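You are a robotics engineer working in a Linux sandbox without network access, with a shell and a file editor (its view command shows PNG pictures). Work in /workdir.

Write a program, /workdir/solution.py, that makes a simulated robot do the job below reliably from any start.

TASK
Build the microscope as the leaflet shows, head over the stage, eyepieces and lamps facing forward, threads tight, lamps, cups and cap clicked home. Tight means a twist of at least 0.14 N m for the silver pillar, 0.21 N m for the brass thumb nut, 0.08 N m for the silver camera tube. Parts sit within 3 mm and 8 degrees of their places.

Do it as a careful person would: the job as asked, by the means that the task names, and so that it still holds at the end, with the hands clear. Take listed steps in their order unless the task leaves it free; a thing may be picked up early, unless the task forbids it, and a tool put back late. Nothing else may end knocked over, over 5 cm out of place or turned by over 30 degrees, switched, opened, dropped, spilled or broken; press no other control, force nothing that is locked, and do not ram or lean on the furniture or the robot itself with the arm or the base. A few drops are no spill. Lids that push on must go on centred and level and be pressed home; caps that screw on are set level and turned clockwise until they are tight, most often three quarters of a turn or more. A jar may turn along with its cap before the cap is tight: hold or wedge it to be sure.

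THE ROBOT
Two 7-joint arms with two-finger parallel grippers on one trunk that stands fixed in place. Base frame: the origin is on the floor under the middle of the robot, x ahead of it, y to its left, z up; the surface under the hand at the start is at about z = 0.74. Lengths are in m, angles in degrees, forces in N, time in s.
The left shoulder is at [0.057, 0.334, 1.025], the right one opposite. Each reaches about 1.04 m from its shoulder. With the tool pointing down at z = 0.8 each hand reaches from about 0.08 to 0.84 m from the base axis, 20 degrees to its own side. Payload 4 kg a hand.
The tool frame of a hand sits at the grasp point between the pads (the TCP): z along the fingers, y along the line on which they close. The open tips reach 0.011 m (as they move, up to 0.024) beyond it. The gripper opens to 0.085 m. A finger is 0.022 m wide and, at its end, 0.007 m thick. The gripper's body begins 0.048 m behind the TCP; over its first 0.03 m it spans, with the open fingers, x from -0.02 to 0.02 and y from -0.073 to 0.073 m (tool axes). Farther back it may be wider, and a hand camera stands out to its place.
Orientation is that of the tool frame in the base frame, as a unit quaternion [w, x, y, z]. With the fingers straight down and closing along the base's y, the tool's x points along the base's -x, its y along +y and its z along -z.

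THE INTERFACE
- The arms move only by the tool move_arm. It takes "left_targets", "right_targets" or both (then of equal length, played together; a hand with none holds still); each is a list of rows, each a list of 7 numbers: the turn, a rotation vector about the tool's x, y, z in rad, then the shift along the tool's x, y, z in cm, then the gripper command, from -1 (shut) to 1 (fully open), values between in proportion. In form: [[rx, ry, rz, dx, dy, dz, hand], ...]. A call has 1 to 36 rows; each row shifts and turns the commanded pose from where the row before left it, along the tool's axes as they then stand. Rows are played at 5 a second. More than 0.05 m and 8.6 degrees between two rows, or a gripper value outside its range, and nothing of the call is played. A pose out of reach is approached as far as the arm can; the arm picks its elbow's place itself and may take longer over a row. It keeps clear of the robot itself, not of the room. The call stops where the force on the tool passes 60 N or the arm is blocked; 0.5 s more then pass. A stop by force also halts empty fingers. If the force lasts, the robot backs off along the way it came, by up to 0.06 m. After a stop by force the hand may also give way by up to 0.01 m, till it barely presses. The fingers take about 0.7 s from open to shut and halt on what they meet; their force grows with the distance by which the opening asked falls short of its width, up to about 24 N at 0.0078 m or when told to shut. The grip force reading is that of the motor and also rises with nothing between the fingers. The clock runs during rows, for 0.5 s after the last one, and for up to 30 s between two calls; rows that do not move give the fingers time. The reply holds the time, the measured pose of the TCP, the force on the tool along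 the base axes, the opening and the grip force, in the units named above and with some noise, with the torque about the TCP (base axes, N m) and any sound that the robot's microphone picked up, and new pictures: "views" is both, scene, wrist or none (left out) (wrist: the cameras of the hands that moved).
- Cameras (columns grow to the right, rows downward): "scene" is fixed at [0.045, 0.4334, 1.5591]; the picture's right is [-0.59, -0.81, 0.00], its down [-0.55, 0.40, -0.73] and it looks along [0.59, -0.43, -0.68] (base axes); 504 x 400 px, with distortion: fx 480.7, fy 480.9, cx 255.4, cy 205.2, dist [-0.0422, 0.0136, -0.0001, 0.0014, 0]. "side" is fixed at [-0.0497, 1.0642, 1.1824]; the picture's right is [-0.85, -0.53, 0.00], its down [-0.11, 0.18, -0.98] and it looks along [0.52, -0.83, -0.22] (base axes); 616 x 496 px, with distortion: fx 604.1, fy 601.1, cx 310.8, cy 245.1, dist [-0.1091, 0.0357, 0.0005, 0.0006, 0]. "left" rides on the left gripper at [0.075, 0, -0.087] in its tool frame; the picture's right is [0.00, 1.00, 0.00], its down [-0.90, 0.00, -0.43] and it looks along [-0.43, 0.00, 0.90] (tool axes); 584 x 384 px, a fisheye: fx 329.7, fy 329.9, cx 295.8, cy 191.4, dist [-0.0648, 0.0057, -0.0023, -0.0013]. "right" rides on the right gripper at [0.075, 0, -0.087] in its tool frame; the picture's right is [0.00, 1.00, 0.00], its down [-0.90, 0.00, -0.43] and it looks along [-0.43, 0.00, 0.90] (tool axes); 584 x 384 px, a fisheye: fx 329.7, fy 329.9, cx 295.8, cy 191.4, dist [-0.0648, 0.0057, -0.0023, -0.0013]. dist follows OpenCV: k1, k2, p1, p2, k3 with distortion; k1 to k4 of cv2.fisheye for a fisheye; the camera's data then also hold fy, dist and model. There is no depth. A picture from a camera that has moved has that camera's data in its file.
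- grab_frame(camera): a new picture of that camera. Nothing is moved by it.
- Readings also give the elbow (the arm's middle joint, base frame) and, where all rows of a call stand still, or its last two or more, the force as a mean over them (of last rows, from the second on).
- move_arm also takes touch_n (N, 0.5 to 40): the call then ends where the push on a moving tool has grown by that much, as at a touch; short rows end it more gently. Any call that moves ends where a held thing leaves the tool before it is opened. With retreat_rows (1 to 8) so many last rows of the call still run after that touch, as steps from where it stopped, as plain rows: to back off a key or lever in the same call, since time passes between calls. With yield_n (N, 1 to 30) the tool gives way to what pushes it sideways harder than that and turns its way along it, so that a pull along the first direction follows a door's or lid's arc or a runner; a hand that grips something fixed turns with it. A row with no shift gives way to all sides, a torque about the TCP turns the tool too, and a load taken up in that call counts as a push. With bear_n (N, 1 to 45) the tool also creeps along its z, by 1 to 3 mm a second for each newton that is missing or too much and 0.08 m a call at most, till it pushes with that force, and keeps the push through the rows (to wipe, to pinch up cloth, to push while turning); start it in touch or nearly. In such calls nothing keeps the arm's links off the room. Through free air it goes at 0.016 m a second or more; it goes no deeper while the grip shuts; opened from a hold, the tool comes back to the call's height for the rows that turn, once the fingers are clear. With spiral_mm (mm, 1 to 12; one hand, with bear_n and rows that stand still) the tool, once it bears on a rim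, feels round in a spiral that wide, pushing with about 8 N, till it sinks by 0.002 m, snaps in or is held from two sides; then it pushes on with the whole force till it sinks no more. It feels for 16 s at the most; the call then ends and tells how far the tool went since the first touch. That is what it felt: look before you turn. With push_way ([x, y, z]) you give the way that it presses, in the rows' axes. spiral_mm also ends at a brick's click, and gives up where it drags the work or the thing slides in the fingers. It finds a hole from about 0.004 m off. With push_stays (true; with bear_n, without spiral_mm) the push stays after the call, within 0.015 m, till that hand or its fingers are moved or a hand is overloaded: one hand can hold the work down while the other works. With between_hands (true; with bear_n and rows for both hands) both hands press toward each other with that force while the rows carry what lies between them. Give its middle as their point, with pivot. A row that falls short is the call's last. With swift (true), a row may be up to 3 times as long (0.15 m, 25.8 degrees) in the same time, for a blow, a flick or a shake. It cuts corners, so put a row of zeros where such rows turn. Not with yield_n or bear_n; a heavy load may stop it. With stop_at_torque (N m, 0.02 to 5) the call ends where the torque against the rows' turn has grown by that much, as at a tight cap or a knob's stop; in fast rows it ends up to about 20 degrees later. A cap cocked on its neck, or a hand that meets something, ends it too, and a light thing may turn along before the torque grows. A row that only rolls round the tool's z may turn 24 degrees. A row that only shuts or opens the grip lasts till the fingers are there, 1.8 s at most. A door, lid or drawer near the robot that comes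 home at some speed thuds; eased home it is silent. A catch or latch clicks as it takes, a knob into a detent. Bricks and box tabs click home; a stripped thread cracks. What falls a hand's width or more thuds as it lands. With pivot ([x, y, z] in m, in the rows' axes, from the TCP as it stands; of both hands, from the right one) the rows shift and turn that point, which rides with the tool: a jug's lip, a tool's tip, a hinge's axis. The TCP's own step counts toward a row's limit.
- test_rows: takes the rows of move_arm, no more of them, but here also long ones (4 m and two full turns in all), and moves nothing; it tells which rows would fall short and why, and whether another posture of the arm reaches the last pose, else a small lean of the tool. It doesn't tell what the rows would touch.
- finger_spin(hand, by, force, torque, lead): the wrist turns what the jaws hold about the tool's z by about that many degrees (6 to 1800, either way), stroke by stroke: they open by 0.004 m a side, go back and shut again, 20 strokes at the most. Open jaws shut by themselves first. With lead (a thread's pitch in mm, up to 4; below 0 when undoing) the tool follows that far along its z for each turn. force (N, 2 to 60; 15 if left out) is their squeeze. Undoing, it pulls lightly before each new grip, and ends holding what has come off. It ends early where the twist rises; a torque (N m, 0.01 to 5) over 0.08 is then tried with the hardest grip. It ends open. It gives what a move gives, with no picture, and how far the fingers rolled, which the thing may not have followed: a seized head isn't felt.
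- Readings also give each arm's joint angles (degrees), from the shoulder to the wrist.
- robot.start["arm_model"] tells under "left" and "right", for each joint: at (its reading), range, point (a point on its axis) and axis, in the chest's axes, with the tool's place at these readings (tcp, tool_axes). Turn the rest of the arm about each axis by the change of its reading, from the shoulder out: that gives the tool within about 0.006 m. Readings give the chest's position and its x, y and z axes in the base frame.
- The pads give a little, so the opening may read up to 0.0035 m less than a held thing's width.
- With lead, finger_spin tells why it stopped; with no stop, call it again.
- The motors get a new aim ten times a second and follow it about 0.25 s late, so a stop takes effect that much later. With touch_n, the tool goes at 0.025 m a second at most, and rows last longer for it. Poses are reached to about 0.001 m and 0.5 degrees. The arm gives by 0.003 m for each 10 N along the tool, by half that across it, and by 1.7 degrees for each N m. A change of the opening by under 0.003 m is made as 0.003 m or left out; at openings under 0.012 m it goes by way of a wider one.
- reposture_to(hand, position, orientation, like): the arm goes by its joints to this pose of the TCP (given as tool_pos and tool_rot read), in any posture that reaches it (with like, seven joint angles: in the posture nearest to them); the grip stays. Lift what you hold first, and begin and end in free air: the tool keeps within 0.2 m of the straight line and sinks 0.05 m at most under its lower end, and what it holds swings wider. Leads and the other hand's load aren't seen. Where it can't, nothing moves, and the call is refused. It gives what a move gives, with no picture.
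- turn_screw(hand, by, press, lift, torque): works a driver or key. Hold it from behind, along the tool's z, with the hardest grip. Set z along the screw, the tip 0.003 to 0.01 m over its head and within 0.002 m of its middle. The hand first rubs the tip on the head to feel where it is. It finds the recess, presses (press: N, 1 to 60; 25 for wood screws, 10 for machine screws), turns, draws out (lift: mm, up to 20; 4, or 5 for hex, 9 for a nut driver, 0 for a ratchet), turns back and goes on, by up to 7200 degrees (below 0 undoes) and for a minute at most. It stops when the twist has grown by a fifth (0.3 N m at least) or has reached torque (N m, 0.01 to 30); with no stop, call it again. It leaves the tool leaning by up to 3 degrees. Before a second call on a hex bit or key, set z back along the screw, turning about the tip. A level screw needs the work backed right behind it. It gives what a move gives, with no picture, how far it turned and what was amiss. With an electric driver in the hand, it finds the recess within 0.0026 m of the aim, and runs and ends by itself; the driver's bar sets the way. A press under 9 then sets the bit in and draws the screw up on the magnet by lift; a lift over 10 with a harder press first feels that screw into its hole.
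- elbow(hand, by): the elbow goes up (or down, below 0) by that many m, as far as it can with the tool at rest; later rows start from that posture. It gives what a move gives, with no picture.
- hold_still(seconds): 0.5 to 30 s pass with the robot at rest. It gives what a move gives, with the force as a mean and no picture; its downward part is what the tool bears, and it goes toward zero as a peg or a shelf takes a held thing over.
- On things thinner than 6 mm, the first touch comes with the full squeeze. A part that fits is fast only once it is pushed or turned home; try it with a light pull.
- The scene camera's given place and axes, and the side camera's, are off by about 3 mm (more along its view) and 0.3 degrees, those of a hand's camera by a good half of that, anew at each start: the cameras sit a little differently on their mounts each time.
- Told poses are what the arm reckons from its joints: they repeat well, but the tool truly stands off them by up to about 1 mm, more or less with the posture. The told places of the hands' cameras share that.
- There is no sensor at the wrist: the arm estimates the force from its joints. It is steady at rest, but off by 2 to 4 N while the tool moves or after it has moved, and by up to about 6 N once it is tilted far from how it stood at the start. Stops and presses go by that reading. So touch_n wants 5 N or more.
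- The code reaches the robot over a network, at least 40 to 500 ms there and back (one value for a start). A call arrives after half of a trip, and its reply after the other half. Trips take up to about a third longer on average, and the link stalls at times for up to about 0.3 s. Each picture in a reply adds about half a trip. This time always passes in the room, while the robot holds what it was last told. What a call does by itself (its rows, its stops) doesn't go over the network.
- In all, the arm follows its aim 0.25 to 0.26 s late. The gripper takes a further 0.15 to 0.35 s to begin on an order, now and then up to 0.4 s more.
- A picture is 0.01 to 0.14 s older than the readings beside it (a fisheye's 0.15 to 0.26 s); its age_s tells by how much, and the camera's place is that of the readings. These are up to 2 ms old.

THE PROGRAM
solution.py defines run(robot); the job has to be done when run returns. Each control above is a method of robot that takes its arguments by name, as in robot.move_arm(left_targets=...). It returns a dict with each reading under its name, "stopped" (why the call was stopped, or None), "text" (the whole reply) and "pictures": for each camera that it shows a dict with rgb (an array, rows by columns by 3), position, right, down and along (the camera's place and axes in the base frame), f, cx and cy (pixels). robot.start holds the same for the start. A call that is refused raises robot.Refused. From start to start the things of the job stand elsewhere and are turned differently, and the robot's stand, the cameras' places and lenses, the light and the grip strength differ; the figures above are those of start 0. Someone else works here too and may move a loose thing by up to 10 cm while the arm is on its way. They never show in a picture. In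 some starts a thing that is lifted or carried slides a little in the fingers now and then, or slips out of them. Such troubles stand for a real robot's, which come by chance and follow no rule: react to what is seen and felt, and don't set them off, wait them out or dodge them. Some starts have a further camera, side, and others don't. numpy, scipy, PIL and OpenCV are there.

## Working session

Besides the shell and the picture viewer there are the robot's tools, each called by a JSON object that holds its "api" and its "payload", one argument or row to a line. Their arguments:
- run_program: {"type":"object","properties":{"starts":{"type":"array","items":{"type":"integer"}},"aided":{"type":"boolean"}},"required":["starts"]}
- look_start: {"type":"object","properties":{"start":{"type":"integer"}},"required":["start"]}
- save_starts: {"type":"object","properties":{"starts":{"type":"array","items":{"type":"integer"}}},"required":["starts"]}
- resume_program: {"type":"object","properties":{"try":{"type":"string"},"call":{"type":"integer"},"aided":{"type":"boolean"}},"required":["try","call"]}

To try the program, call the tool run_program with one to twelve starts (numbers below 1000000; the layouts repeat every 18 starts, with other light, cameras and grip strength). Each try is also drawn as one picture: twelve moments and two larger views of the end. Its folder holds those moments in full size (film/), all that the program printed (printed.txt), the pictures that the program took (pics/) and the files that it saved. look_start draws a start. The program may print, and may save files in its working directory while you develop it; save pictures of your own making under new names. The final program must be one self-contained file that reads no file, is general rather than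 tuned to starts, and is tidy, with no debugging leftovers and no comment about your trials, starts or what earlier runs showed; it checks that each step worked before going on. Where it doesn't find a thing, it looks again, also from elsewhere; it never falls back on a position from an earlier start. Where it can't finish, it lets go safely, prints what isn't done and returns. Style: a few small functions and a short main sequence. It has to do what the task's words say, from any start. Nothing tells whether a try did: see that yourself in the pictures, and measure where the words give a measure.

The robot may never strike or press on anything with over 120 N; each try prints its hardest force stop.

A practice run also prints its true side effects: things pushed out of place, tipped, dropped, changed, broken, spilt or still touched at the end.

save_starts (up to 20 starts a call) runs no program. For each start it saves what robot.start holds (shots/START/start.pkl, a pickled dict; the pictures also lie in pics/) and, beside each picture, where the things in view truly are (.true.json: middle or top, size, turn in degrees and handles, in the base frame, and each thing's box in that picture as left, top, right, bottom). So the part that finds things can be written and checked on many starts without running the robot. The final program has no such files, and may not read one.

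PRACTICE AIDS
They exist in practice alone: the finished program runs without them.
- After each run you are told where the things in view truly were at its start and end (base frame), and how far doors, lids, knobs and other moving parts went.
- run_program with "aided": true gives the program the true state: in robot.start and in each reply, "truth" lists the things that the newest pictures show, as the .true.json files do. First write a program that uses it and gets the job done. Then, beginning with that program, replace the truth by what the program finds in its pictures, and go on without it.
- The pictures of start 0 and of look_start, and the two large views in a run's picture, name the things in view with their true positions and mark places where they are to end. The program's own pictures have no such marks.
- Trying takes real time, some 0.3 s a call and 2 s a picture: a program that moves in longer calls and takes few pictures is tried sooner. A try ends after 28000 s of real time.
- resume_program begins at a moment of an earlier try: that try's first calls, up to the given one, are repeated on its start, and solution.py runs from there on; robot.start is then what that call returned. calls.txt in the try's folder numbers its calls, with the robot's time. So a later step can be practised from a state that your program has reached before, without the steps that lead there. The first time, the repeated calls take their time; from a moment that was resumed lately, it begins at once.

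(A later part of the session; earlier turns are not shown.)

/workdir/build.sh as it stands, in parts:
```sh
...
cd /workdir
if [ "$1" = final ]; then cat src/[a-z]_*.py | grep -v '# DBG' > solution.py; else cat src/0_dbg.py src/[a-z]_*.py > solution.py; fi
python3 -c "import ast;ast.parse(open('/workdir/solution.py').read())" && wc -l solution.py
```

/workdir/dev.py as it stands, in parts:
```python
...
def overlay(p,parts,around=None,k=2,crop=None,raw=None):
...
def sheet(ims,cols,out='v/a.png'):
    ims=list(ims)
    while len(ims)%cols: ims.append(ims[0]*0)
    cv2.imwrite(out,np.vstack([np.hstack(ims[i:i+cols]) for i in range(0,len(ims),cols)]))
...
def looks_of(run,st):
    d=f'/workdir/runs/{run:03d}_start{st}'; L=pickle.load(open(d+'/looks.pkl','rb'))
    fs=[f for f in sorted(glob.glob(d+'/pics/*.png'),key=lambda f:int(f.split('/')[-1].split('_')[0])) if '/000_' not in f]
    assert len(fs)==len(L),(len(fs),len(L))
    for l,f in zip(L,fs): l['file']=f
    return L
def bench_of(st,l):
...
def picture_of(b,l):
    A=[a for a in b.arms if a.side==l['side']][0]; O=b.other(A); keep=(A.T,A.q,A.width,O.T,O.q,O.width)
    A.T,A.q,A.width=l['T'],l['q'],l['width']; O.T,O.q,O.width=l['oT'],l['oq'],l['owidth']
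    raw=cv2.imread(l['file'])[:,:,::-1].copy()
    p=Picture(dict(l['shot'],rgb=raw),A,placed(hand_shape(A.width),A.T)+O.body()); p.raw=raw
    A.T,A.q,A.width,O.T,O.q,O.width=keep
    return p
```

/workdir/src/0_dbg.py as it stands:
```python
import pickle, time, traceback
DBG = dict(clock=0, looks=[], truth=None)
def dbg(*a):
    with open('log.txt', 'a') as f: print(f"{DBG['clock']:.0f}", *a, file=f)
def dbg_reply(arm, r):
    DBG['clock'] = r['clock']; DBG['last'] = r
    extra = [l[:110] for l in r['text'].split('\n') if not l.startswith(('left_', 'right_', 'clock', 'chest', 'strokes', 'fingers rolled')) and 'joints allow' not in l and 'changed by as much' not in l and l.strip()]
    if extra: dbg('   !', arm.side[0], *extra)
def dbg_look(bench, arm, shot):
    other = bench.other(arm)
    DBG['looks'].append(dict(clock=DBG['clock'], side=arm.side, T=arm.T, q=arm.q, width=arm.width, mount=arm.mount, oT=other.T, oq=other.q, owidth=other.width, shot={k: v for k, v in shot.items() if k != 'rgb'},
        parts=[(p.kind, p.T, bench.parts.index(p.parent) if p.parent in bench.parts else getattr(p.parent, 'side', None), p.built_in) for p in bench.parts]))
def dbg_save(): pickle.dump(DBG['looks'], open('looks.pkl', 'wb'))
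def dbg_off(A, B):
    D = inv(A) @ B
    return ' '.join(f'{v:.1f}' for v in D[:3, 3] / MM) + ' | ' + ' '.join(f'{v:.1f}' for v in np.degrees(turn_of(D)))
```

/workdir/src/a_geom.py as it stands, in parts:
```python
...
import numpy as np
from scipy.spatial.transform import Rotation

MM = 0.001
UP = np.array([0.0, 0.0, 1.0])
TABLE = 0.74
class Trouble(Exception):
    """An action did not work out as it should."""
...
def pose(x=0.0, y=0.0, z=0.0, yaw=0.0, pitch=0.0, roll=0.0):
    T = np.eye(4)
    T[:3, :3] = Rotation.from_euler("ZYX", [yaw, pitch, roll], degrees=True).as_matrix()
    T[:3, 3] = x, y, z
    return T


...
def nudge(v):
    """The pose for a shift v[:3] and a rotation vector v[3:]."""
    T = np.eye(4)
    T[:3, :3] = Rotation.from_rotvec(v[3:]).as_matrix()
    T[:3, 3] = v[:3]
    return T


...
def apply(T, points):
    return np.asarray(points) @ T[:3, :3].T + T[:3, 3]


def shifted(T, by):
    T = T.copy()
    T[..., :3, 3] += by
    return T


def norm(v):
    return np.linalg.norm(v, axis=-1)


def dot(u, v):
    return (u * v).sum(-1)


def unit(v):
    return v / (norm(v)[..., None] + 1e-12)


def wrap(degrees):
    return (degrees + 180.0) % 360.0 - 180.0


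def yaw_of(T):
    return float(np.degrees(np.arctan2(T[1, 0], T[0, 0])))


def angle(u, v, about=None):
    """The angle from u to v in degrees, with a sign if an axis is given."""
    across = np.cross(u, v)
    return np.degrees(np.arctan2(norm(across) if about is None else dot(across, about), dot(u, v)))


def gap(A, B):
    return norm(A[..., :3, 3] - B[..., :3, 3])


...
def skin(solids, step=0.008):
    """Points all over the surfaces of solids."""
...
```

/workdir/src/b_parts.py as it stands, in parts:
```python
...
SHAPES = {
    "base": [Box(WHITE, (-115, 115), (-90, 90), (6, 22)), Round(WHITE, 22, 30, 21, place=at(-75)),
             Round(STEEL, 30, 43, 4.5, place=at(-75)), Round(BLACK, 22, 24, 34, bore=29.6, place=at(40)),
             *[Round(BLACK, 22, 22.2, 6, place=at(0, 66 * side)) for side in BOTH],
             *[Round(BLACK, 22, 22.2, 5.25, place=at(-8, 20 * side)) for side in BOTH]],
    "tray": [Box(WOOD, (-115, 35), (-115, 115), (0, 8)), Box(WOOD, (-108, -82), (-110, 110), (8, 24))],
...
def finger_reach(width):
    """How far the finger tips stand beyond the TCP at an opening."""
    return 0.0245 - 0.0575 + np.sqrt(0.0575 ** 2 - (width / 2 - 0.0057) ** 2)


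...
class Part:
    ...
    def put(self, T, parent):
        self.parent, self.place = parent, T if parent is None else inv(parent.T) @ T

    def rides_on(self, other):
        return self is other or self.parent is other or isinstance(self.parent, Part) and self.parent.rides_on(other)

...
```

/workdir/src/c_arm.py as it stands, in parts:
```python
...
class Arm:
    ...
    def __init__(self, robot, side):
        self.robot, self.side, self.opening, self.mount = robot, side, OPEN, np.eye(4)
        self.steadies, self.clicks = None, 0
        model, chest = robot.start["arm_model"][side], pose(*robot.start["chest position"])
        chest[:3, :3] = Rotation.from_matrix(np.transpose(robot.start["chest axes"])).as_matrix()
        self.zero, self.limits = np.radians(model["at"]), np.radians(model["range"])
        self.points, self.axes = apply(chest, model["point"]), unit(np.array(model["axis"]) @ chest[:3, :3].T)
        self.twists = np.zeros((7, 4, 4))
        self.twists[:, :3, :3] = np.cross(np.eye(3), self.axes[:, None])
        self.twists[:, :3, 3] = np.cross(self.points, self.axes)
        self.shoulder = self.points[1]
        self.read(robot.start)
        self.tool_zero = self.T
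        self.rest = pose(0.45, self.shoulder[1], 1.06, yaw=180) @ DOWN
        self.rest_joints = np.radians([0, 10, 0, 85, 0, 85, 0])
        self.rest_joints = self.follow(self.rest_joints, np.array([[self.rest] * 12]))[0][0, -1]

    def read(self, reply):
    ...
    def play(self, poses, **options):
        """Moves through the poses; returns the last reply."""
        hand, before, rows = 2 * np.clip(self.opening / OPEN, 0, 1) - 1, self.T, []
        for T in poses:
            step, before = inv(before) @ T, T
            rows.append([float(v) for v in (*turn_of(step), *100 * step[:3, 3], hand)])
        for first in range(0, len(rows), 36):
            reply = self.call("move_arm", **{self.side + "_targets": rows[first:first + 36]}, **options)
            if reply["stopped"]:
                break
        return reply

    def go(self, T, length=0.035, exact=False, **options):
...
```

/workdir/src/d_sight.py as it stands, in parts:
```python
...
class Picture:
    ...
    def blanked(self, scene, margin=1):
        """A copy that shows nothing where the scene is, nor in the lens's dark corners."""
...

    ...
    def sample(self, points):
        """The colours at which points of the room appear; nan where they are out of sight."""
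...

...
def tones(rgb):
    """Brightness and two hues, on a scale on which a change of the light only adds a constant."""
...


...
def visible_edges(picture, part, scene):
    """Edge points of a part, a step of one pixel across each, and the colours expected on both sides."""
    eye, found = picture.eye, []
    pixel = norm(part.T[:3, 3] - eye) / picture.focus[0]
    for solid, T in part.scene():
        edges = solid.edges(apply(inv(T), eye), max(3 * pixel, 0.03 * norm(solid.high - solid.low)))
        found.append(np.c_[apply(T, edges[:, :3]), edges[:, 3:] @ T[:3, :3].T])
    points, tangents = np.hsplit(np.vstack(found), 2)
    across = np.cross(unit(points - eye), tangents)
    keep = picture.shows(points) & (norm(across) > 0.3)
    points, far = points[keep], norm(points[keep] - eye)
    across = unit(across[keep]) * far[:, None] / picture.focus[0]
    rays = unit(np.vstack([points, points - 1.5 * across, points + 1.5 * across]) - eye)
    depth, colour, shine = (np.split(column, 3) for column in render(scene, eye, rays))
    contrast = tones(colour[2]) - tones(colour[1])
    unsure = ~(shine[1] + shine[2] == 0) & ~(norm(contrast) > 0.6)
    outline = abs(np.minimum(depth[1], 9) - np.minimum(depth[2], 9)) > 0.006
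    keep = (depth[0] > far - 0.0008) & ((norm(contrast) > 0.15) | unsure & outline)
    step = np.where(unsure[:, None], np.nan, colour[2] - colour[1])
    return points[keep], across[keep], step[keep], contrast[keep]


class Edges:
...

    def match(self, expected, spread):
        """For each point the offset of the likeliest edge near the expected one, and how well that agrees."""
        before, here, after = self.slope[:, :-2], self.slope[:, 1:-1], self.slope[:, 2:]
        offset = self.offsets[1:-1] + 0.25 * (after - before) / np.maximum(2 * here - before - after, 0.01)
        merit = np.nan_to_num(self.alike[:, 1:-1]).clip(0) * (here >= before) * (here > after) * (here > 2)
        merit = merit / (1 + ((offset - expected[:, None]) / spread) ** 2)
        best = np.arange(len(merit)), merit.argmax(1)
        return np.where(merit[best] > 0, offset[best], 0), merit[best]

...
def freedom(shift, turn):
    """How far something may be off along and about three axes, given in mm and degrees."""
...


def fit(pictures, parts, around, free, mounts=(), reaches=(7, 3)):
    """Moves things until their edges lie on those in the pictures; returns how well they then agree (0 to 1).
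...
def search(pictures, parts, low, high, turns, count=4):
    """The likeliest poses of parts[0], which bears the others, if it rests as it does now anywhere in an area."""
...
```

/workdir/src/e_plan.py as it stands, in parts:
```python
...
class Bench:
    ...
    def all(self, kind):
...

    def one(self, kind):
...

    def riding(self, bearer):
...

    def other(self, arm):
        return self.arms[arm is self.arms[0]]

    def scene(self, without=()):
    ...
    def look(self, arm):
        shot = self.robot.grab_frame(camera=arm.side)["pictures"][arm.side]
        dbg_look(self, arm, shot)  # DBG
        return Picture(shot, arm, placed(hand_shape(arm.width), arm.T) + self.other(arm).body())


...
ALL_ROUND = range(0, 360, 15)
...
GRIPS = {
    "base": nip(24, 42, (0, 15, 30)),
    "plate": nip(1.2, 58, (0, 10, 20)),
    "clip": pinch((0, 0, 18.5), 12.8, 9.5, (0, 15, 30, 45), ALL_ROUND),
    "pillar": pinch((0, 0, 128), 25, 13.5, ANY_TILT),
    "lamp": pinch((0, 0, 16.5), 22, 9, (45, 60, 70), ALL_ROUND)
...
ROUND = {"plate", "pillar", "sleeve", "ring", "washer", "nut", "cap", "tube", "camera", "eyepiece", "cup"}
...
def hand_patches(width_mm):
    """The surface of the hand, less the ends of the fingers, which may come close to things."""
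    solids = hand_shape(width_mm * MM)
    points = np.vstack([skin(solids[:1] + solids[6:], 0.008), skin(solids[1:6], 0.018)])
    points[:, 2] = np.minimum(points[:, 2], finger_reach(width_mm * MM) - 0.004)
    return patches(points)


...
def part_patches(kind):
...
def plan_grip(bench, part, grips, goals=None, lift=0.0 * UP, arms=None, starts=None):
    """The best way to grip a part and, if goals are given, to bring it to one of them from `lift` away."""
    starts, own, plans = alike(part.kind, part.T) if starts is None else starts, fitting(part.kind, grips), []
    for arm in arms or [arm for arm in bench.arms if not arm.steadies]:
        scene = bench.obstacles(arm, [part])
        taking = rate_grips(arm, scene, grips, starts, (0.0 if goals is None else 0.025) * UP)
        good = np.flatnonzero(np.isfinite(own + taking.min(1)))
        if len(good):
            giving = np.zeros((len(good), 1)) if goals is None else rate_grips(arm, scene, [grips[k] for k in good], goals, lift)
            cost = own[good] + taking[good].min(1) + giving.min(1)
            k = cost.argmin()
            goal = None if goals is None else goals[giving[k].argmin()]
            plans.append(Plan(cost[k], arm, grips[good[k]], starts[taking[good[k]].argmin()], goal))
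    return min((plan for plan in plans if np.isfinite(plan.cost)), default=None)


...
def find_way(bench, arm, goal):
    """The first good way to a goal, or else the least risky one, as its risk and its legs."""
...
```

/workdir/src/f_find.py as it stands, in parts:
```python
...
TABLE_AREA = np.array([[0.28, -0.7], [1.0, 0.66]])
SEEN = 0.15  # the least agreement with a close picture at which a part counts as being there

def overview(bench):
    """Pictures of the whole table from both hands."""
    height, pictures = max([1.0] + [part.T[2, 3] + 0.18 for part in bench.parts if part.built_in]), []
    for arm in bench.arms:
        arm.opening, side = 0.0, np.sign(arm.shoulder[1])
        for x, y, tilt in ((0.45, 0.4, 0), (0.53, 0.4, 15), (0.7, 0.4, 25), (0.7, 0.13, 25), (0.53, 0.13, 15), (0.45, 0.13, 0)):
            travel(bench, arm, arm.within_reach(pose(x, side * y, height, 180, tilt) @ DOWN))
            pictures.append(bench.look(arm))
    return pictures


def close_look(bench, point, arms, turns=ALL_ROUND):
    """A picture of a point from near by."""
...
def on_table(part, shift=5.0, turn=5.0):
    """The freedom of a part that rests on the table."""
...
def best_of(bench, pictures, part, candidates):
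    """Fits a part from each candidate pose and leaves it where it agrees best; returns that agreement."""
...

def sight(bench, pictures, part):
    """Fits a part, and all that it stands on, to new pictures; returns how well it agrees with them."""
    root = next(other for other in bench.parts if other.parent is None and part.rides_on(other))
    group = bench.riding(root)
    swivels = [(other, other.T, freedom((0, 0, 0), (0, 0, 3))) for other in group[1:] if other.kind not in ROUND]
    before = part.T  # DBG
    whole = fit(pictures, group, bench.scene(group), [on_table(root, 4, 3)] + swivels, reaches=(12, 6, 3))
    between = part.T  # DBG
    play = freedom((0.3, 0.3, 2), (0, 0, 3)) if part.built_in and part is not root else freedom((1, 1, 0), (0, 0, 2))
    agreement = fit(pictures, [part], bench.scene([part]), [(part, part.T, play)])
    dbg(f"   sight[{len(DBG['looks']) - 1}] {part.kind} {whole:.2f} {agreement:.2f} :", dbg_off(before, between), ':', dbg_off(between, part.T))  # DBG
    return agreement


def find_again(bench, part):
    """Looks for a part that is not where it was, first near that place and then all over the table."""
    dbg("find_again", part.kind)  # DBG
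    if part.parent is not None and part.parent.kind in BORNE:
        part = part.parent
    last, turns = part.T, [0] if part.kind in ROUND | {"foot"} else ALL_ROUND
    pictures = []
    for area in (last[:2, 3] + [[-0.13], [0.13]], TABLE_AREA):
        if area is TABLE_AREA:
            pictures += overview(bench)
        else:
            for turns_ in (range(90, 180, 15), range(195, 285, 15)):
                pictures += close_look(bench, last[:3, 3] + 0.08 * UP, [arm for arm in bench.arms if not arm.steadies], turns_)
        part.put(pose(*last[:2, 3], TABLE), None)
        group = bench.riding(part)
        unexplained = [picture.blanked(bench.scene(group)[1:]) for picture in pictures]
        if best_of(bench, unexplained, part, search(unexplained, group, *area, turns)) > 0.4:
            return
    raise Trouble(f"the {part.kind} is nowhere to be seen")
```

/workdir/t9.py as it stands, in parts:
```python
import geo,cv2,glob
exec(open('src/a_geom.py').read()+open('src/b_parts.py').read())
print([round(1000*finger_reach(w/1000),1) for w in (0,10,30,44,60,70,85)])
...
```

```bash
cd /workdir && grep -n "" runs/022_start8/calls.txt | sed -n 36,56p | cut -c1-140 | tr '\n' ';'; cat > t21.py <<'EOF'
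from dev import *
L=looks_of(22,8)
for i in range(10,16):
    l=L[i]; print(i,round(l['clock']),l['side'],l['T'][:3,3],l['T'][:3,2],l['T'][:3,0],np.degrees(l['q']).round())
b,A=bench_of(8,L[12])
ims=[]
for i in (11,12,13):
    p=picture_of(b,L[i]); ims.append(overlay(p,[b.one('head')],k=1,raw=p.raw))
sheet(ims,3)
EOF
python3 t21.py
```

```text
36:36 52.8 s grab_frame;37:37 55.8 s move_arm;38:38 57.0 s move_arm;39:39 57.2 s grab_frame;40:40 59.3 s move_arm;41:41 60.5 s move_arm;42:42 60.8 s grab_frame;43:43 62.5 s move_arm;44:44 63.7 s move_arm;45:45 63.9 s grab_frame;46:46 96.0 s move_arm;47:47 98.1 s move_arm;48:48 99.3 s move_arm;49:49 99.5 s grab_frame;50:50 102.0 s move_arm;51:51 104.1 s move_arm;52:52 106.3 s move_arm;53:53 107.5 s move_arm;54:54 107.8 s grab_frame;55:55 110.5 s move_arm;56:56 112.9 s move_arm;10 60 left [0.53 0.13 1.  ] [ 0.25  0.01 -0.97] [ 0.97 -0.    0.25] [ 37.  21.  14.  92.   2.  55. -25.]
11 64 left [0.45 0.13 1.  ] [ 0.  0. -1.] [ 1. -0.  0.] [ 35.  20.  11.  91.  -4.  69. -24.]
12 99 left [ 0.55 -0.11  0.86] [-0.01 -0.01 -1.  ] [ 0.5  -0.87  0.  ] [41. 58. -3. 45.  2. 76. 18.]
13 108 left [ 0.55 -0.11  0.86] [-0.  0. -1.] [0.5  0.87 0.  ] [ 48.  59.  20.  45. -17.  78. -94.]
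14 119 right [ 0.55 -0.11  0.86] [ 0.  0. -1.] [ 0.5  -0.86 -0.  ] [ 20.  41.  -7.  82.   5.  57. -88.]
15 132 right [ 0.55 -0.11  0.86] [-0.   -0.01 -1.  ] [-0.26  0.97 -0.01] [ 15.  42. -16.  81.  13.  58.  71.]
```

View /workdir/v/a.png

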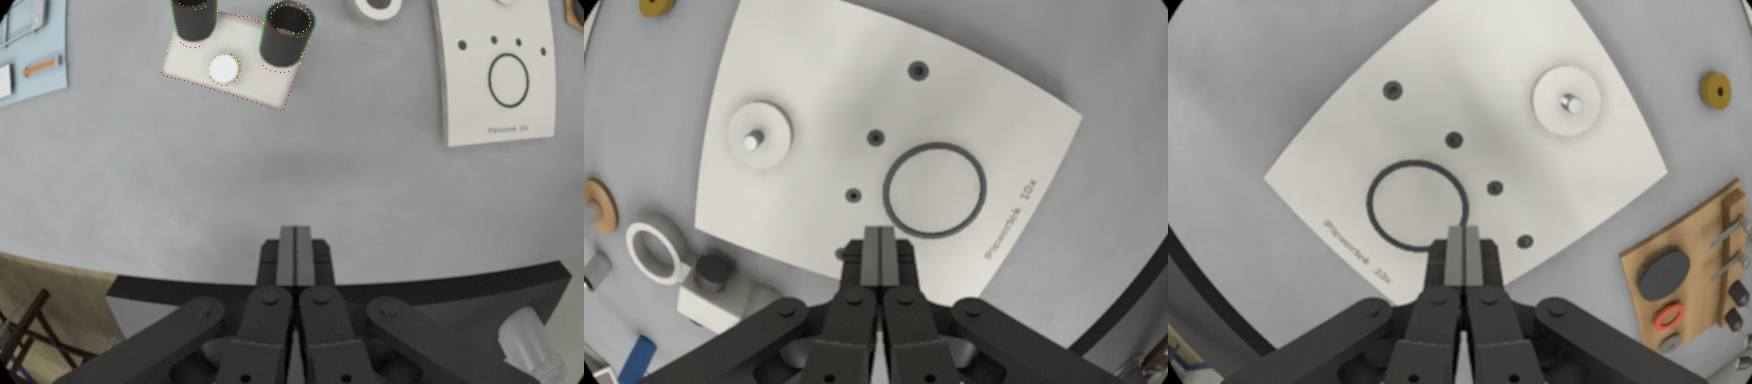

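```bash
cd /workdir && python3 -c "
import cv2,numpy as np
ims=[cv2.imread('runs/022_start8/film/'+f) for f in ['02_59s.png','03_114s.png','04_146s.png']]
print(ims[0].shape)
cv2.imwrite('v/a.png',np.hstack([cv2.resize(i,(640,int(640*i.shape[0]/i.shape[1]))) for i in ims]))
"; tail -5 runs/022_start8/printed.txt; grep -n -i -E "heard|thud" runs/022_start8/log.txt | head
```

```text
(400, 640, 3)
    ~~~~~~~~~~^^^^^^^^^^^^^
  File "solution.py", line 1114, in find_again
    raise Trouble(f"the {part.kind} is nowhere to be seen")
<run_path>.Trouble: the nut is nowhere to be seen

86:537    ! r heard: snap
101:596    ! r heard: snap
```

View /workdir/v/a.png

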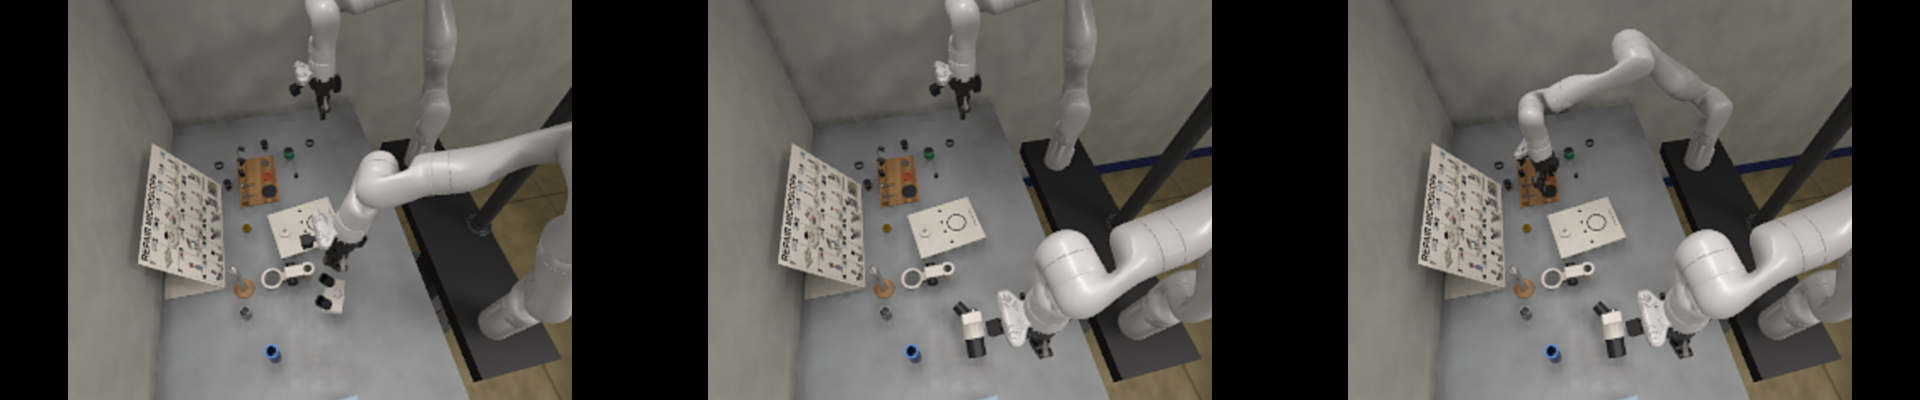

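```bash
cd /workdir && cat > solution.py <<'EOF'
def run(robot):
    for cam in ("scene", "side"):
        try:
            r = robot.grab_frame(camera=cam)
        except Exception as e:
            continue
        for t in r["truth"]:
            if "head" in t["name"]:
                print(cam, r["clock"], t)
EOF
```

```text
(no output)
```

{"api": "resume_program", "payload": {
  "try": "022_start8",
  "call": 49,
  "aided": true
}}

```text
start 8: the program crashed; ended at 100 s after 1 calls; force stops 0; side effects: none; picture: runs/023_start8/film.png
truly, at the start (base frame, m): microscope base middle [0.555, -0.113, 0.761], turned -81.0 degrees; black stage plate middle [0.663, -0.29, 0.759], turned -90.0 degrees; stage clip middle [0.738, -0.275, 0.768], turned -90.0 degrees; stage clip middle [0.738, -0.325, 0.768], turned -90.0 degrees; blue spacer sleeve middle [0.715, 0.283, 0.787], turned -164.0 degrees; red thrust ring middle [0.663, -0.365, 0.758], turned -90.0 degrees; focus arm middle [0.642, 0.055, 0.765], turned 89.0 degrees; steel washer middle [0.663, -0.435, 0.757], turned -90.0 degrees; microscope head middle [0.531, 0.172, 0.818], turned 70.0 degrees; green eyepiece camera middle [0.563, -0.45, 0.766], turned -161.0 degrees; eyepiece middle [0.655, -0.523, 0.765], turned 155.0 degrees; eyepiece middle [0.813, -0.346, 0.765], turned -10.0 degrees; spot lamp middle [0.748, -0.385, 0.805], turned -90.0 degrees; spot lamp middle [0.748, -0.445, 0.805], turned -90.0 degrees; silver pillar middle [0.787, 0.063, 0.837], turned -82.0 degrees; brass thumb nut middle [0.761, -0.152, 0.747], turned 49.0 degrees
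truly, at the end (base frame, m): microscope base middle [0.555, -0.113, 0.761], turned -81.0 degrees; black stage plate middle [0.663, -0.29, 0.759], turned -90.0 degrees; stage clip middle [0.738, -0.275, 0.768], turned -90.0 degrees; stage clip middle [0.738, -0.325, 0.768], turned -90.0 degrees; blue spacer sleeve middle [0.715, 0.283, 0.787], turned -164.0 degrees; red thrust ring middle [0.663, -0.365, 0.758], turned -90.0 degrees; focus arm middle [0.642, 0.055, 0.765], turned 89.0 degrees; steel washer middle [0.663, -0.435, 0.757], turned -90.0 degrees; microscope head middle [0.531, 0.172, 0.818], turned 70.0 degrees; green eyepiece camera middle [0.563, -0.45, 0.766], turned -161.0 degrees; eyepiece middle [0.655, -0.523, 0.765], turned 155.0 degrees; eyepiece middle [0.813, -0.346, 0.765], turned -10.0 degrees; spot lamp middle [0.748, -0.385, 0.805], turned -90.0 degrees; spot lamp middle [0.748, -0.445, 0.805], turned -90.0 degrees; silver pillar middle [0.787, 0.063, 0.837], turned -82.0 degrees; brass thumb nut middle [0.761, -0.152, 0.747], turned 49.0 degrees
Traceback (most recent call last):
  File "solution.py", line 9, in run
    print(cam, r["clock"], t)
               ~^^^^^^^^^
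KeyError: 'clock'
```

```bash
cd /workdir && sed -i 's/r\["clock"\], //' solution.py && cat > t21.py <<'EOF'
from dev import *
from t19 import explain
L=looks_of(22,8)
b,A=bench_of(8,L[13]); A.opening=0
d,legs=find_way(b,A,A.rest); print(d,[len(l) for l in legs])
for T in np.concatenate(legs): print(T[:3,3].round(3),T[:3,0].round(2),T[:3,2].round(2))
print(b.one('head').T[:3,3])
EOF
python3 t21.py
```

```text
0.5000000000000002 [15]
[ 0.55 -0.08  0.88] [ 0.56  0.83 -0.  ] [-0.  0. -1.]
[ 0.54 -0.05  0.89] [ 0.62  0.79 -0.  ] [-0.  0. -1.]
[ 0.53 -0.02  0.9 ] [ 0.67  0.74 -0.  ] [-0.  0. -1.]
[0.53 0.01 0.92] [ 0.72  0.69 -0.  ] [-0.  0. -1.]
[0.52 0.04 0.93] [ 0.77  0.64 -0.  ] [-0.  0. -1.]
[0.51 0.07 0.94] [ 0.81  0.59 -0.  ] [-0.  0. -1.]
[0.51 0.1  0.95] [ 0.85  0.53 -0.  ] [-0.  0. -1.]
[0.5  0.13 0.97] [ 0.88  0.47 -0.  ] [-0.  0. -1.]
[0.49 0.16 0.98] [ 0.91  0.41 -0.  ] [-0.  0. -1.]
[0.48 0.19 0.99] [ 0.94  0.34 -0.  ] [-0.  0. -1.]
[0.48 0.22 1.01] [ 0.96  0.28 -0.  ] [-0.  0. -1.]
[0.47 0.25 1.02] [ 0.98  0.21 -0.  ] [-0.  0. -1.]
[0.46 0.28 1.03] [ 0.99  0.14 -0.  ] [-0.  0. -1.]
[0.46 0.3  1.05] [ 1.    0.07 -0.  ] [-0.  0. -1.]
[0.45 0.34 1.06] [ 1.  0. -0.] [-0.  0. -1.]
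[0.52 0.18 0.74]
```

{"api": "resume_program", "payload": {
  "try": "022_start8",
  "call": 55,
  "aided": true
}}

```text
start 8: the program ran to its end; ended at 111 s after 2 calls; force stops 0; side effects: none; picture: runs/024_start8/film.png
truly, at the start (base frame, m): microscope base middle [0.555, -0.113, 0.761], turned -81.0 degrees; black stage plate middle [0.663, -0.29, 0.759], turned -90.0 degrees; stage clip middle [0.738, -0.275, 0.768], turned -90.0 degrees; stage clip middle [0.738, -0.325, 0.768], turned -90.0 degrees; blue spacer sleeve middle [0.715, 0.283, 0.787], turned -164.0 degrees; red thrust ring middle [0.663, -0.365, 0.758], turned -90.0 degrees; focus arm middle [0.642, 0.055, 0.765], turned 89.0 degrees; steel washer middle [0.663, -0.435, 0.757], turned -90.0 degrees; microscope head middle [0.531, 0.172, 0.818], turned 70.0 degrees; green eyepiece camera middle [0.563, -0.45, 0.766], turned -161.0 degrees; eyepiece middle [0.655, -0.523, 0.765], turned 155.0 degrees; eyepiece middle [0.813, -0.346, 0.765], turned -10.0 degrees; spot lamp middle [0.748, -0.385, 0.805], turned -90.0 degrees; spot lamp middle [0.748, -0.445, 0.805], turned -90.0 degrees; silver pillar middle [0.787, 0.063, 0.837], turned -82.0 degrees; brass thumb nut middle [0.761, -0.152, 0.747], turned 49.0 degrees
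truly, at the end (base frame, m): microscope base middle [0.555, -0.113, 0.761], turned -81.0 degrees; black stage plate middle [0.663, -0.29, 0.759], turned -90.0 degrees; stage clip middle [0.738, -0.275, 0.768], turned -90.0 degrees; stage clip middle [0.738, -0.325, 0.768], turned -90.0 degrees; blue spacer sleeve middle [0.715, 0.283, 0.787], turned -164.0 degrees; red thrust ring middle [0.663, -0.365, 0.758], turned -90.0 degrees; focus arm middle [0.642, 0.055, 0.765], turned 89.0 degrees; steel washer middle [0.663, -0.435, 0.757], turned -90.0 degrees; microscope head middle [0.55, 0.245, 0.784], turned 89.0 degrees; green eyepiece camera middle [0.563, -0.45, 0.766], turned -161.0 degrees; eyepiece middle [0.655, -0.523, 0.765], turned 155.0 degrees; eyepiece middle [0.813, -0.346, 0.765], turned -10.0 degrees; spot lamp middle [0.748, -0.385, 0.805], turned -90.0 degrees; spot lamp middle [0.748, -0.445, 0.805], turned -90.0 degrees; silver pillar middle [0.787, 0.063, 0.837], turned -82.0 degrees; brass thumb nut middle [0.761, -0.152, 0.747], turned 49.0 degrees
scene {'name': 'microscope head', 'centre': [0.55, 0.245, 0.784], 'size': [0.096, 0.078, 0.156], 'yaw': 89.0, 'tilt': 76, 'foot_top_z': [0.718, 0.85]}
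side {'name': 'microscope head', 'centre': [0.55, 0.245, 0.784], 'size': [0.096, 0.078, 0.156], 'yaw': 89.0, 'tilt': 76, 'foot_top_z': [0.718, 0.85]}
```

```bash
cd /workdir && python3 - <<'EOF'
import re
s=open('src/d_sight.py').read()
old=s[s.index("    contrast = tones(colour[2]) - tones(colour[1])\n"):s.index("    def match(self")]
new='''    contrast, matt = tones(colour[2]) - tones(colour[1]), shine[1] + shine[2] == 0
    contrast[~matt & (norm(contrast[:, 1:]) > 0.4), 0] = 0  # brass keeps its hue, but not its brightness
    contrast[~matt & (contrast[:, 0] != 0) & (norm(contrast) < 0.6)] = np.nan
    outline = abs(np.minimum(depth[1], 9) - np.minimum(depth[2], 9)) > 0.006
    keep = (depth[0] > far - 0.0008) & ((norm(contrast) > 0.15) | np.isnan(contrast[:, 0]) & outline)
    step = np.where(abs(contrast[:, :1]) > 0, colour[2] - colour[1], np.nan)
    return points[keep], across[keep], step[keep], contrast[keep]


class Edges:
    """How strongly a picture shows a part's edges, at offsets across them of up to `reach` pixels."""

    def __init__(self, picture, part, scene, reach):
        self.picture, self.part = picture, part
        self.points, self.across, step, contrast = visible_edges(picture, part, scene)
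        self.offsets = np.arange(-reach, reach + 0.1, 0.5)
        wider = np.arange(-reach - 1.5, reach + 1.6, 0.5)
        colours = picture.sample(self.points[:, None] + wider[:, None] * self.across[:, None])
        slope, seen = colours[:, 4:-2] - colours[:, 2:-4], tones(colours[:, 6:]) - tones(colours[:, :-6])
        seen[contrast[:, 0] == 0, :, 0] = 0
        unsure = np.isnan(contrast[:, :1])
        self.slope = np.nan_to_num(np.where(np.isnan(step[:, :1]), norm(slope), dot(slope, unit(step)[:, None])))
        alike = 2 * dot(seen, contrast[:, None]) / (dot(seen, seen) + dot(contrast, contrast)[:, None])
        self.alike = np.where(unsure, np.minimum(norm(seen) / 0.3, 0.8), alike)
        self.weight = np.where(unsure[:, 0], 0.3, np.minimum(norm(contrast), 0.8))

'''
s=s.replace(old,new); open('src/d_sight.py','w').write(s)
EOF
cat > t22.py <<'EOF'
from dev import *
import collections
def dbg(*a): pass
import dev; dev.dbg=dbg
run,st=int(sys.argv[1]),int(sys.argv[2])
L=looks_of(run,st); rng=np.random.default_rng(0); res=collections.defaultdict(lambda:[[],[]])
for line in open(f'runs/{run:03d}_start{st}/log.txt'):
    m=re.search(r'sight\[(\d+)\] ([a-z ]+?) [\d.]+ ',line)
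    if not m: continue
    l=L[int(m[1])]; b,A=bench_of(st,l); p=picture_of(b,l)
    part=min(b.all(m[2]),key=lambda q:gap(q.T,A.T)); key=m[2]+('*' if part.built_in else '')
    root=next(o for o in b.parts if o.parent is None and part.rides_on(o)); group=b.riding(root)
    def go(mover,d):
        keep=[q.place for q in b.parts]; mover.put(shifted(mover.T,d),mover.parent)
        if mover is root or not d.any(): whole=fit([p],group,b.scene(group),[on_table(root,4,3)],reaches=(12,6,3))
        a=fit([p],[part],b.scene([part]),[(part,part.T,freedom((1,1,0),(0,0,2)))])
        for q,k in zip(b.parts,keep): q.place=k
        return a
    res[key][0].append(go(root,np.zeros(3)))
    for k in range(3):
        a=rng.uniform(0,6.28); res[key][1].append(go(root,rng.uniform(0.02,0.06)*np.array([np.cos(a),np.sin(a),0])))
for k,(a,n) in res.items(): print(f'{k:11s} true {min(a):.2f}-{max(a):.2f} null med {np.median(n):.2f} max {max(n):.2f}')
EOF
(python3 t22.py 22 0 > v/o0.txt 2>&1 &  python3 t22.py 22 8 > v/o1.txt 2>&1; wait); paste v/o0.txt v/o1.txt
```

```text
plate       true 0.50-0.50 null med 0.03 max 0.06	plate       true 0.47-0.50 null med 0.03 max 0.04
base*       true 0.00-0.73 null med 0.03 max 0.27	base*       true 0.48-0.81 null med 0.03 max 0.26
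plate*      true 0.38-0.38 null med 0.01 max 0.06	plate*      true 0.37-0.37 null med 0.05 max 0.10
clip        true 0.36-0.52 null med 0.03 max 0.15	clip        true 0.41-0.56 null med 0.02 max 0.14
clip*       true 0.42-0.47 null med 0.01 max 0.05	clip*       true 0.36-0.58 null med 0.02 max 0.12
pillar      true 0.19-0.29 null med 0.05 max 0.14	pillar      true 0.20-0.25 null med 0.07 max 0.16
pillar*     true 0.25-0.42 null med 0.06 max 0.11	pillar*     true 0.42-0.45 null med 0.05 max 0.28
lamp        true 0.47-0.60 null med 0.02 max 0.14	lamp        true 0.54-0.59 null med 0.02 max 0.13
lamp*       true 0.55-0.55 null med 0.06 max 0.11	lamp*       true 0.57-0.59 null med 0.06 max 0.15
sleeve      true 0.61-0.65 null med 0.09 max 0.23	sleeve      true 0.57-0.64 null med 0.01 max 0.09
sleeve*     true 0.59-0.59 null med 0.04 max 0.17	sleeve*     true 0.53-0.53 null med 0.02 max 0.06
ring        true 0.59-0.64 null med 0.01 max 0.02	ring        true 0.57-0.62 null med 0.01 max 0.05
ring*       true 0.61-0.61 null med 0.00 max 0.03	ring*       true 0.57-0.57 null med 0.07 max 0.11
focus arm   true 0.43-0.46 null med 0.03 max 0.04	focus arm   true 0.50-0.54 null med 0.03 max 0.04
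focus arm*  true 0.39-0.40 null med 0.04 max 0.08	focus arm*  true 0.35-0.35 null med 0.02 max 0.04
washer      true 0.53-0.57 null med 0.04 max 0.07	washer      true 0.52-0.58 null med 0.04 max 0.16
washer*     true 0.67-0.67 null med 0.01 max 0.01	washer*     true 0.27-0.27 null med 0.03 max 0.04
nut         true 0.56-0.63 null med 0.00 max 0.04	nut         true 0.56-0.65 null med 0.00 max 0.03
nut*        true 0.50-0.55 null med 0.00 max 0.05	nut*        true 0.26-0.60 null med 0.00 max 0.00
cap         true 0.76-0.77 null med 0.00 max 0.00	
cap*        true 0.65-0.65 null med 0.01 max 0.08	
head        true 0.40-0.44 null med 0.04 max 0.07	
head*       true 0.17-0.58 null med 0.05 max 0.10	
tube        true 0.35-0.44 null med 0.03 max 0.10	
tube*       true 0.21-0.26 null med 0.07 max 0.12	
camera      true 0.65-0.81 null med 0.01 max 0.03	
camera*     true 0.57-0.57 null med 0.04 max 0.06	
eyepiece    true 0.53-0.64 null med 0.01 max 0.06	
eyepiece*   true 0.68-0.68 null med 0.04 max 0.04	
```

```bash
cd /workdir && python3 - <<'EOF'
s=open('src/a_geom.py').read()
s=s.replace("import re\n","").replace("from scipy.spatial.transform import Rotation","from scipy.spatial import ConvexHull\nfrom scipy.spatial.transform import Rotation")
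open('src/a_geom.py','w').write(s)

s=open('src/c_arm.py').read()
s=s.replace("self.steadies, self.clicks = None, 0","self.steadies, self.held_width, self.clicks = False, 0.0, 0")
s=s.replace('''            if reply["stopped"]:
                break
        return reply
''','''            if self.has_lost_hold():
                raise Trouble(f"a part slipped out of the {self.side} hand")
            if reply["stopped"]:
                break
        return reply

    def has_lost_hold(self):
        return self.width < self.held_width - 0.004
''')
open('src/c_arm.py','w').write(s)

s=open('src/e_plan.py').read()
s=s.replace("finger_reach(width_mm * MM) - 0.004)","finger_reach(width_mm * MM) - 0.003)")
s=s.replace('''        shot = self.robot.grab_frame(camera=arm.side)["pictures"][arm.side]
        dbg_look(self, arm, shot)  # DBG
''','''        reply = self.robot.grab_frame(camera=arm.side)
        shot = reply["pictures"][arm.side]
        dbg_look(self, arm, shot, reply.get("truth"))  # DBG
''')
s=s.replace('''    def other(self, arm):''','''    def free_arms(self):
        return [arm for arm in self.arms if not arm.steadies and not self.riding(arm)]

    def other(self, arm):''')
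s=s.replace("for arm in arms or [arm for arm in bench.arms if not arm.steadies]:","for arm in arms or bench.free_arms():")
open('src/e_plan.py','w').write(s)

s=open('src/f_find.py').read()
s=s.replace("SEEN = 0.15  # the least agreement with a close picture at which a part counts as being there",
 'PLAIN = {"base": 0.35, "pillar": 0.16, "tube": 0.16}  # the agreement with a picture at which a part is there')
s=s.replace('''    for arm in bench.arms:
        arm.opening, side''','''    for arm in bench.free_arms():
        arm.opening, side''')
s=s[:s.index("def sight(")]+'''def sight(bench, pictures, part):
    """Fits a part, and all that it stands on, to new pictures; tells whether the last one plainly shows it."""
    root = next(other for other in bench.parts if other.parent is None and part.rides_on(other))
    group = bench.riding(root)
    swivels = [(other, other.T, freedom((0, 0, 0), (0, 0, 3))) for other in group[1:] if other.kind not in ROUND]
    before = part.T  # DBG
    whole = fit(pictures, group, bench.scene(group), [on_table(root, 4, 3)] + swivels, reaches=(12, 6, 3))
    between = part.T  # DBG
    play = freedom((0.3, 0.3, 2), (0, 0, 3)) if part.built_in and part is not root else freedom((1, 1, 0), (0, 0, 2))
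    fit(pictures, [part], bench.scene([part]), [(part, part.T, play)])
    agreement = fit(pictures[-1:], [part], bench.scene([part]), [on_table(part, 0.3, 0)], reaches=(3,))
    dbg(f"   sight[{len(DBG['looks']) - 1}] {part.kind} {whole:.2f} {agreement:.2f} :", dbg_off(before, between), ':', dbg_off(between, part.T))  # DBG
    return agreement > PLAIN.get(part.kind, 0.24) and whole > 0.2


@functools.cache
def resting_poses(kind):
    """The ways in which a part can rest on a level surface at the origin; the first is upright."""
    points = skin(SHAPES[kind], 0.003)
    downs = ConvexHull(points).equations[:, :3]
    heights, poses = ((points - points.mean(0)) @ downs.T).max(0), []
    near = abs(np.subtract.outer(*[angle(downs, UP)] * 2)) < 20 if kind in ROUND else downs @ downs.T > 0.94
    for k in sorted(range(len(downs)), key=lambda k: downs[k, 2]):
        if k == np.flatnonzero(near[k])[heights[near[k]].argmin()] and heights[k] < 2.4 * heights.min() or not poses:
            turn = nudge(np.r_[0, 0, 0, unit(np.cross(downs[k], -UP) + [0, 1e-9, 0]) * np.radians(angle(downs[k], -UP))])
            poses.append(shifted(turn, -apply(turn, points)[:, 2].min() * UP))
    return poses


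def find_again(bench, part):
    """Looks for a part that is not where it was, first near that place and then all over the table."""
    dbg("find_again", part.kind, part.T[:3, 3].round(3))  # DBG
    last, pictures = part.T, []
    for area in (last[:2, 3] + [[-0.15], [0.15]], TABLE_AREA):
        if area is TABLE_AREA:
            pictures += overview(bench)
        else:
            for turns in (range(60, 135, 15), range(150, 225, 15), range(240, 315, 15)):
                pictures += close_look(bench, np.r_[last[:2, 3], TABLE + 0.1], bench.free_arms(), turns)
        group, parent = bench.riding(part), part.parent
        others = [solid for other in bench.parts if other not in group and other.kind not in ("base", "tray") for solid in other.scene()]
        unexplained, found = [picture.blanked(others) for picture in pictures], []
        candidates = [last]
        for rest in resting_poses(part.kind)[:1 if part.built_in else None]:
            part.put(pose(0.6, 0, TABLE) @ rest if part.kind != "base" else last, None)
            turns = [0] if part.kind in ROUND and abs(rest[2, 2]) > 0.99 else ALL_ROUND
            candidates += list(search(unexplained, group, *area, turns, count=3))
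        if best_of(bench, unexplained, part, candidates) > PLAIN.get(part.kind, 0.24) + 0.08:
            part.put(part.T, parent if gap(part.T, last) < 0.005 else None)
            return
        part.put(last, parent)
    raise Trouble(f"the {part.kind} is nowhere to be seen")
'''
open('src/f_find.py','w').write(s)

s=open('src/0_dbg.py').read()
s=s.replace("def dbg_look(bench, arm, shot):\n    other = bench.other(arm)\n","""DBG_NAMES={'microscope base':'base','black stage plate':'plate','stage clip':'clip','blue spacer sleeve':'sleeve','red thrust ring':'ring','focus arm':'focus arm','steel washer':'washer','microscope head':'head','green eyepiece camera':'camera','eyepiece':'eyepiece','spot lamp':'lamp','silver pillar':'pillar','brass thumb nut':'nut'}
def dbg_truth(bench, truth):
    for t in truth or []:
        kind = DBG_NAMES.get(t['name'])
        if not bench.all(kind): continue
        pts = part_patches(kind).reshape(-1, 3); mid = (pts.min(0) + pts.max(0)) / 2
        part = min(bench.all(kind), key=lambda p: norm(apply(p.T, mid) - t['centre']))
        d = np.r_[(t['centre'] - apply(part.T, mid)) / MM, t.get('tilt', 0) - angle(part.T[:3, 2], UP), 0 if kind in ROUND else wrap(t['yaw'] - 90 - yaw_of(part.T))]
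        if 'tilt' not in t and d[3] > -6: d[3] = 0
        if (abs(d - getattr(part, 'dbg_d', 0)) > (2.5 if part.parent in bench.arms or part.built_in else 4)).any():
            part.dbg_d = d; dbg(f"   TRUTH[{len(DBG['looks'])}]", kind, 'held' if part.parent in bench.arms else 'in' if part.built_in else 'loose', d.round().astype(int))
def dbg_look(bench, arm, shot, truth):
    other = bench.other(arm); dbg_truth(bench, truth)
""").replace("dict(clock=DBG['clock'], side","dict(truth=truth, clock=DBG['clock'], side")
s=s.replace("'joints allow' not in l","'joints allow' not in l and 'out of reach, approached as far as the arm can: row 1' not in l and not l.startswith('truth')")
open('src/0_dbg.py','w').write(s)
EOF
cat > t23.py <<'EOF'
from dev import *
for k in GRIPS:
    t=time.time(); P=resting_poses(k); print(k,[ (int(angle(T[:3,2],UP)),(T[2,:2]).round(1).tolist(),round(T[2,3]*1e3,1)) for T in P],round(time.time()-t,1))
EOF
python3 t23.py
```

```text
base [(0, [0.0, 0.0], np.float64(-6.0)), (173, [-0.1, 0.0], np.float64(34.8))] 0.0
plate [(0, [0.0, 0.0], np.float64(0.0)), (179, [-0.0, 0.0], np.float64(6.1))] 0.0
clip [(0, [0.0, 0.0], np.float64(13.0)), (83, [-0.0, -1.0], np.float64(4.8)), (83, [-0.0, 1.0], np.float64(4.8)), (138, [-0.3, 0.6], np.float64(20.6)), (138, [-0.3, -0.6], np.float64(20.6)), (158, [-0.4, 0.0], np.float64(22.8)), (179, [-0.0, 0.0], np.float64(22.0))] 0.0
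pillar [(0, [0.0, 0.0], np.float64(0.0)), (89, [0.8, -0.6], np.float64(12.4))] 0.0
lamp [(0, [0.0, 0.0], np.float64(10.0)), (82, [-0.5, 0.9], np.float64(10.9)), (82, [-0.5, -0.9], np.float64(10.9)), (92, [-0.0, -1.0], np.float64(12.2)), (92, [-0.0, 1.0], np.float64(12.2)), (98, [0.7, 0.7], np.float64(14.6)), (98, [0.7, -0.7], np.float64(14.6)), (100, [1.0, 0.0], np.float64(16.8))] 0.0
sleeve [(0, [0.0, 0.0], np.float64(0.0)), (89, [0.9, -0.4], np.float64(16.9))] 0.0
ring [(0, [0.0, 0.0], np.float64(0.0)), (179, [-0.0, 0.0], np.float64(4.1))] 0.0
focus arm [(0, [0.0, 0.0], np.float64(0.0)), (54, [0.1, -0.8], np.float64(17.8)), (54, [0.1, 0.8], np.float64(17.8)), (89, [-0.0, -1.0], np.float64(35.0)), (89, [-0.0, 1.0], np.float64(35.0)), (177, [-0.0, 0.0], np.float64(50.8))] 0.0
washer [(0, [0.0, 0.0], np.float64(0.0)), (179, [-0.0, 0.0], np.float64(3.1))] 0.0
nut [(0, [0.0, 0.0], np.float64(0.0)), (23, [-0.3, 0.2], np.float64(3.5)), (89, [-1.0, 0.3], np.float64(15.7)), (179, [-0.0, 0.0], np.float64(14.0))] 0.0
cap [(0, [0.0, 0.0], np.float64(0.0)), (89, [0.8, -0.6], np.float64(7.8)), (179, [-0.0, 0.0], np.float64(16.0))] 0.0
head [(0, [0.0, 0.0], np.float64(0.0)), (75, [-0.0, 1.0], np.float64(23.1)), (75, [-0.0, -1.0], np.float64(23.1)), (80, [-1.0, 0.0], np.float64(23.7)), (89, [1.0, 0.0], np.float64(31.0)), (126, [0.8, 0.0], np.float64(93.2)), (144, [-0.6, 0.0], np.float64(140.5))] 0.0
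tube [(0, [0.0, 0.0], np.float64(0.0)), (89, [0.9, -0.5], np.float64(14.4)), (179, [-0.0, 0.0], np.float64(48.0))] 0.0
camera [(0, [0.0, 0.0], np.float64(0.0)), (89, [0.9, -0.4], np.float64(21.7)), (179, [-0.0, 0.0], np.float64(52.1))] 0.0
eyepiece [(0, [0.0, 0.0], np.float64(0.0)), (89, [0.9, 0.5], np.float64(14.3)), (179, [-0.0, 0.0], np.float64(50.0))] 0.0
cup [(0, [0.0, 0.0], np.float64(0.0)), (179, [-0.0, 0.0], np.float64(15.8))] 0.0
```

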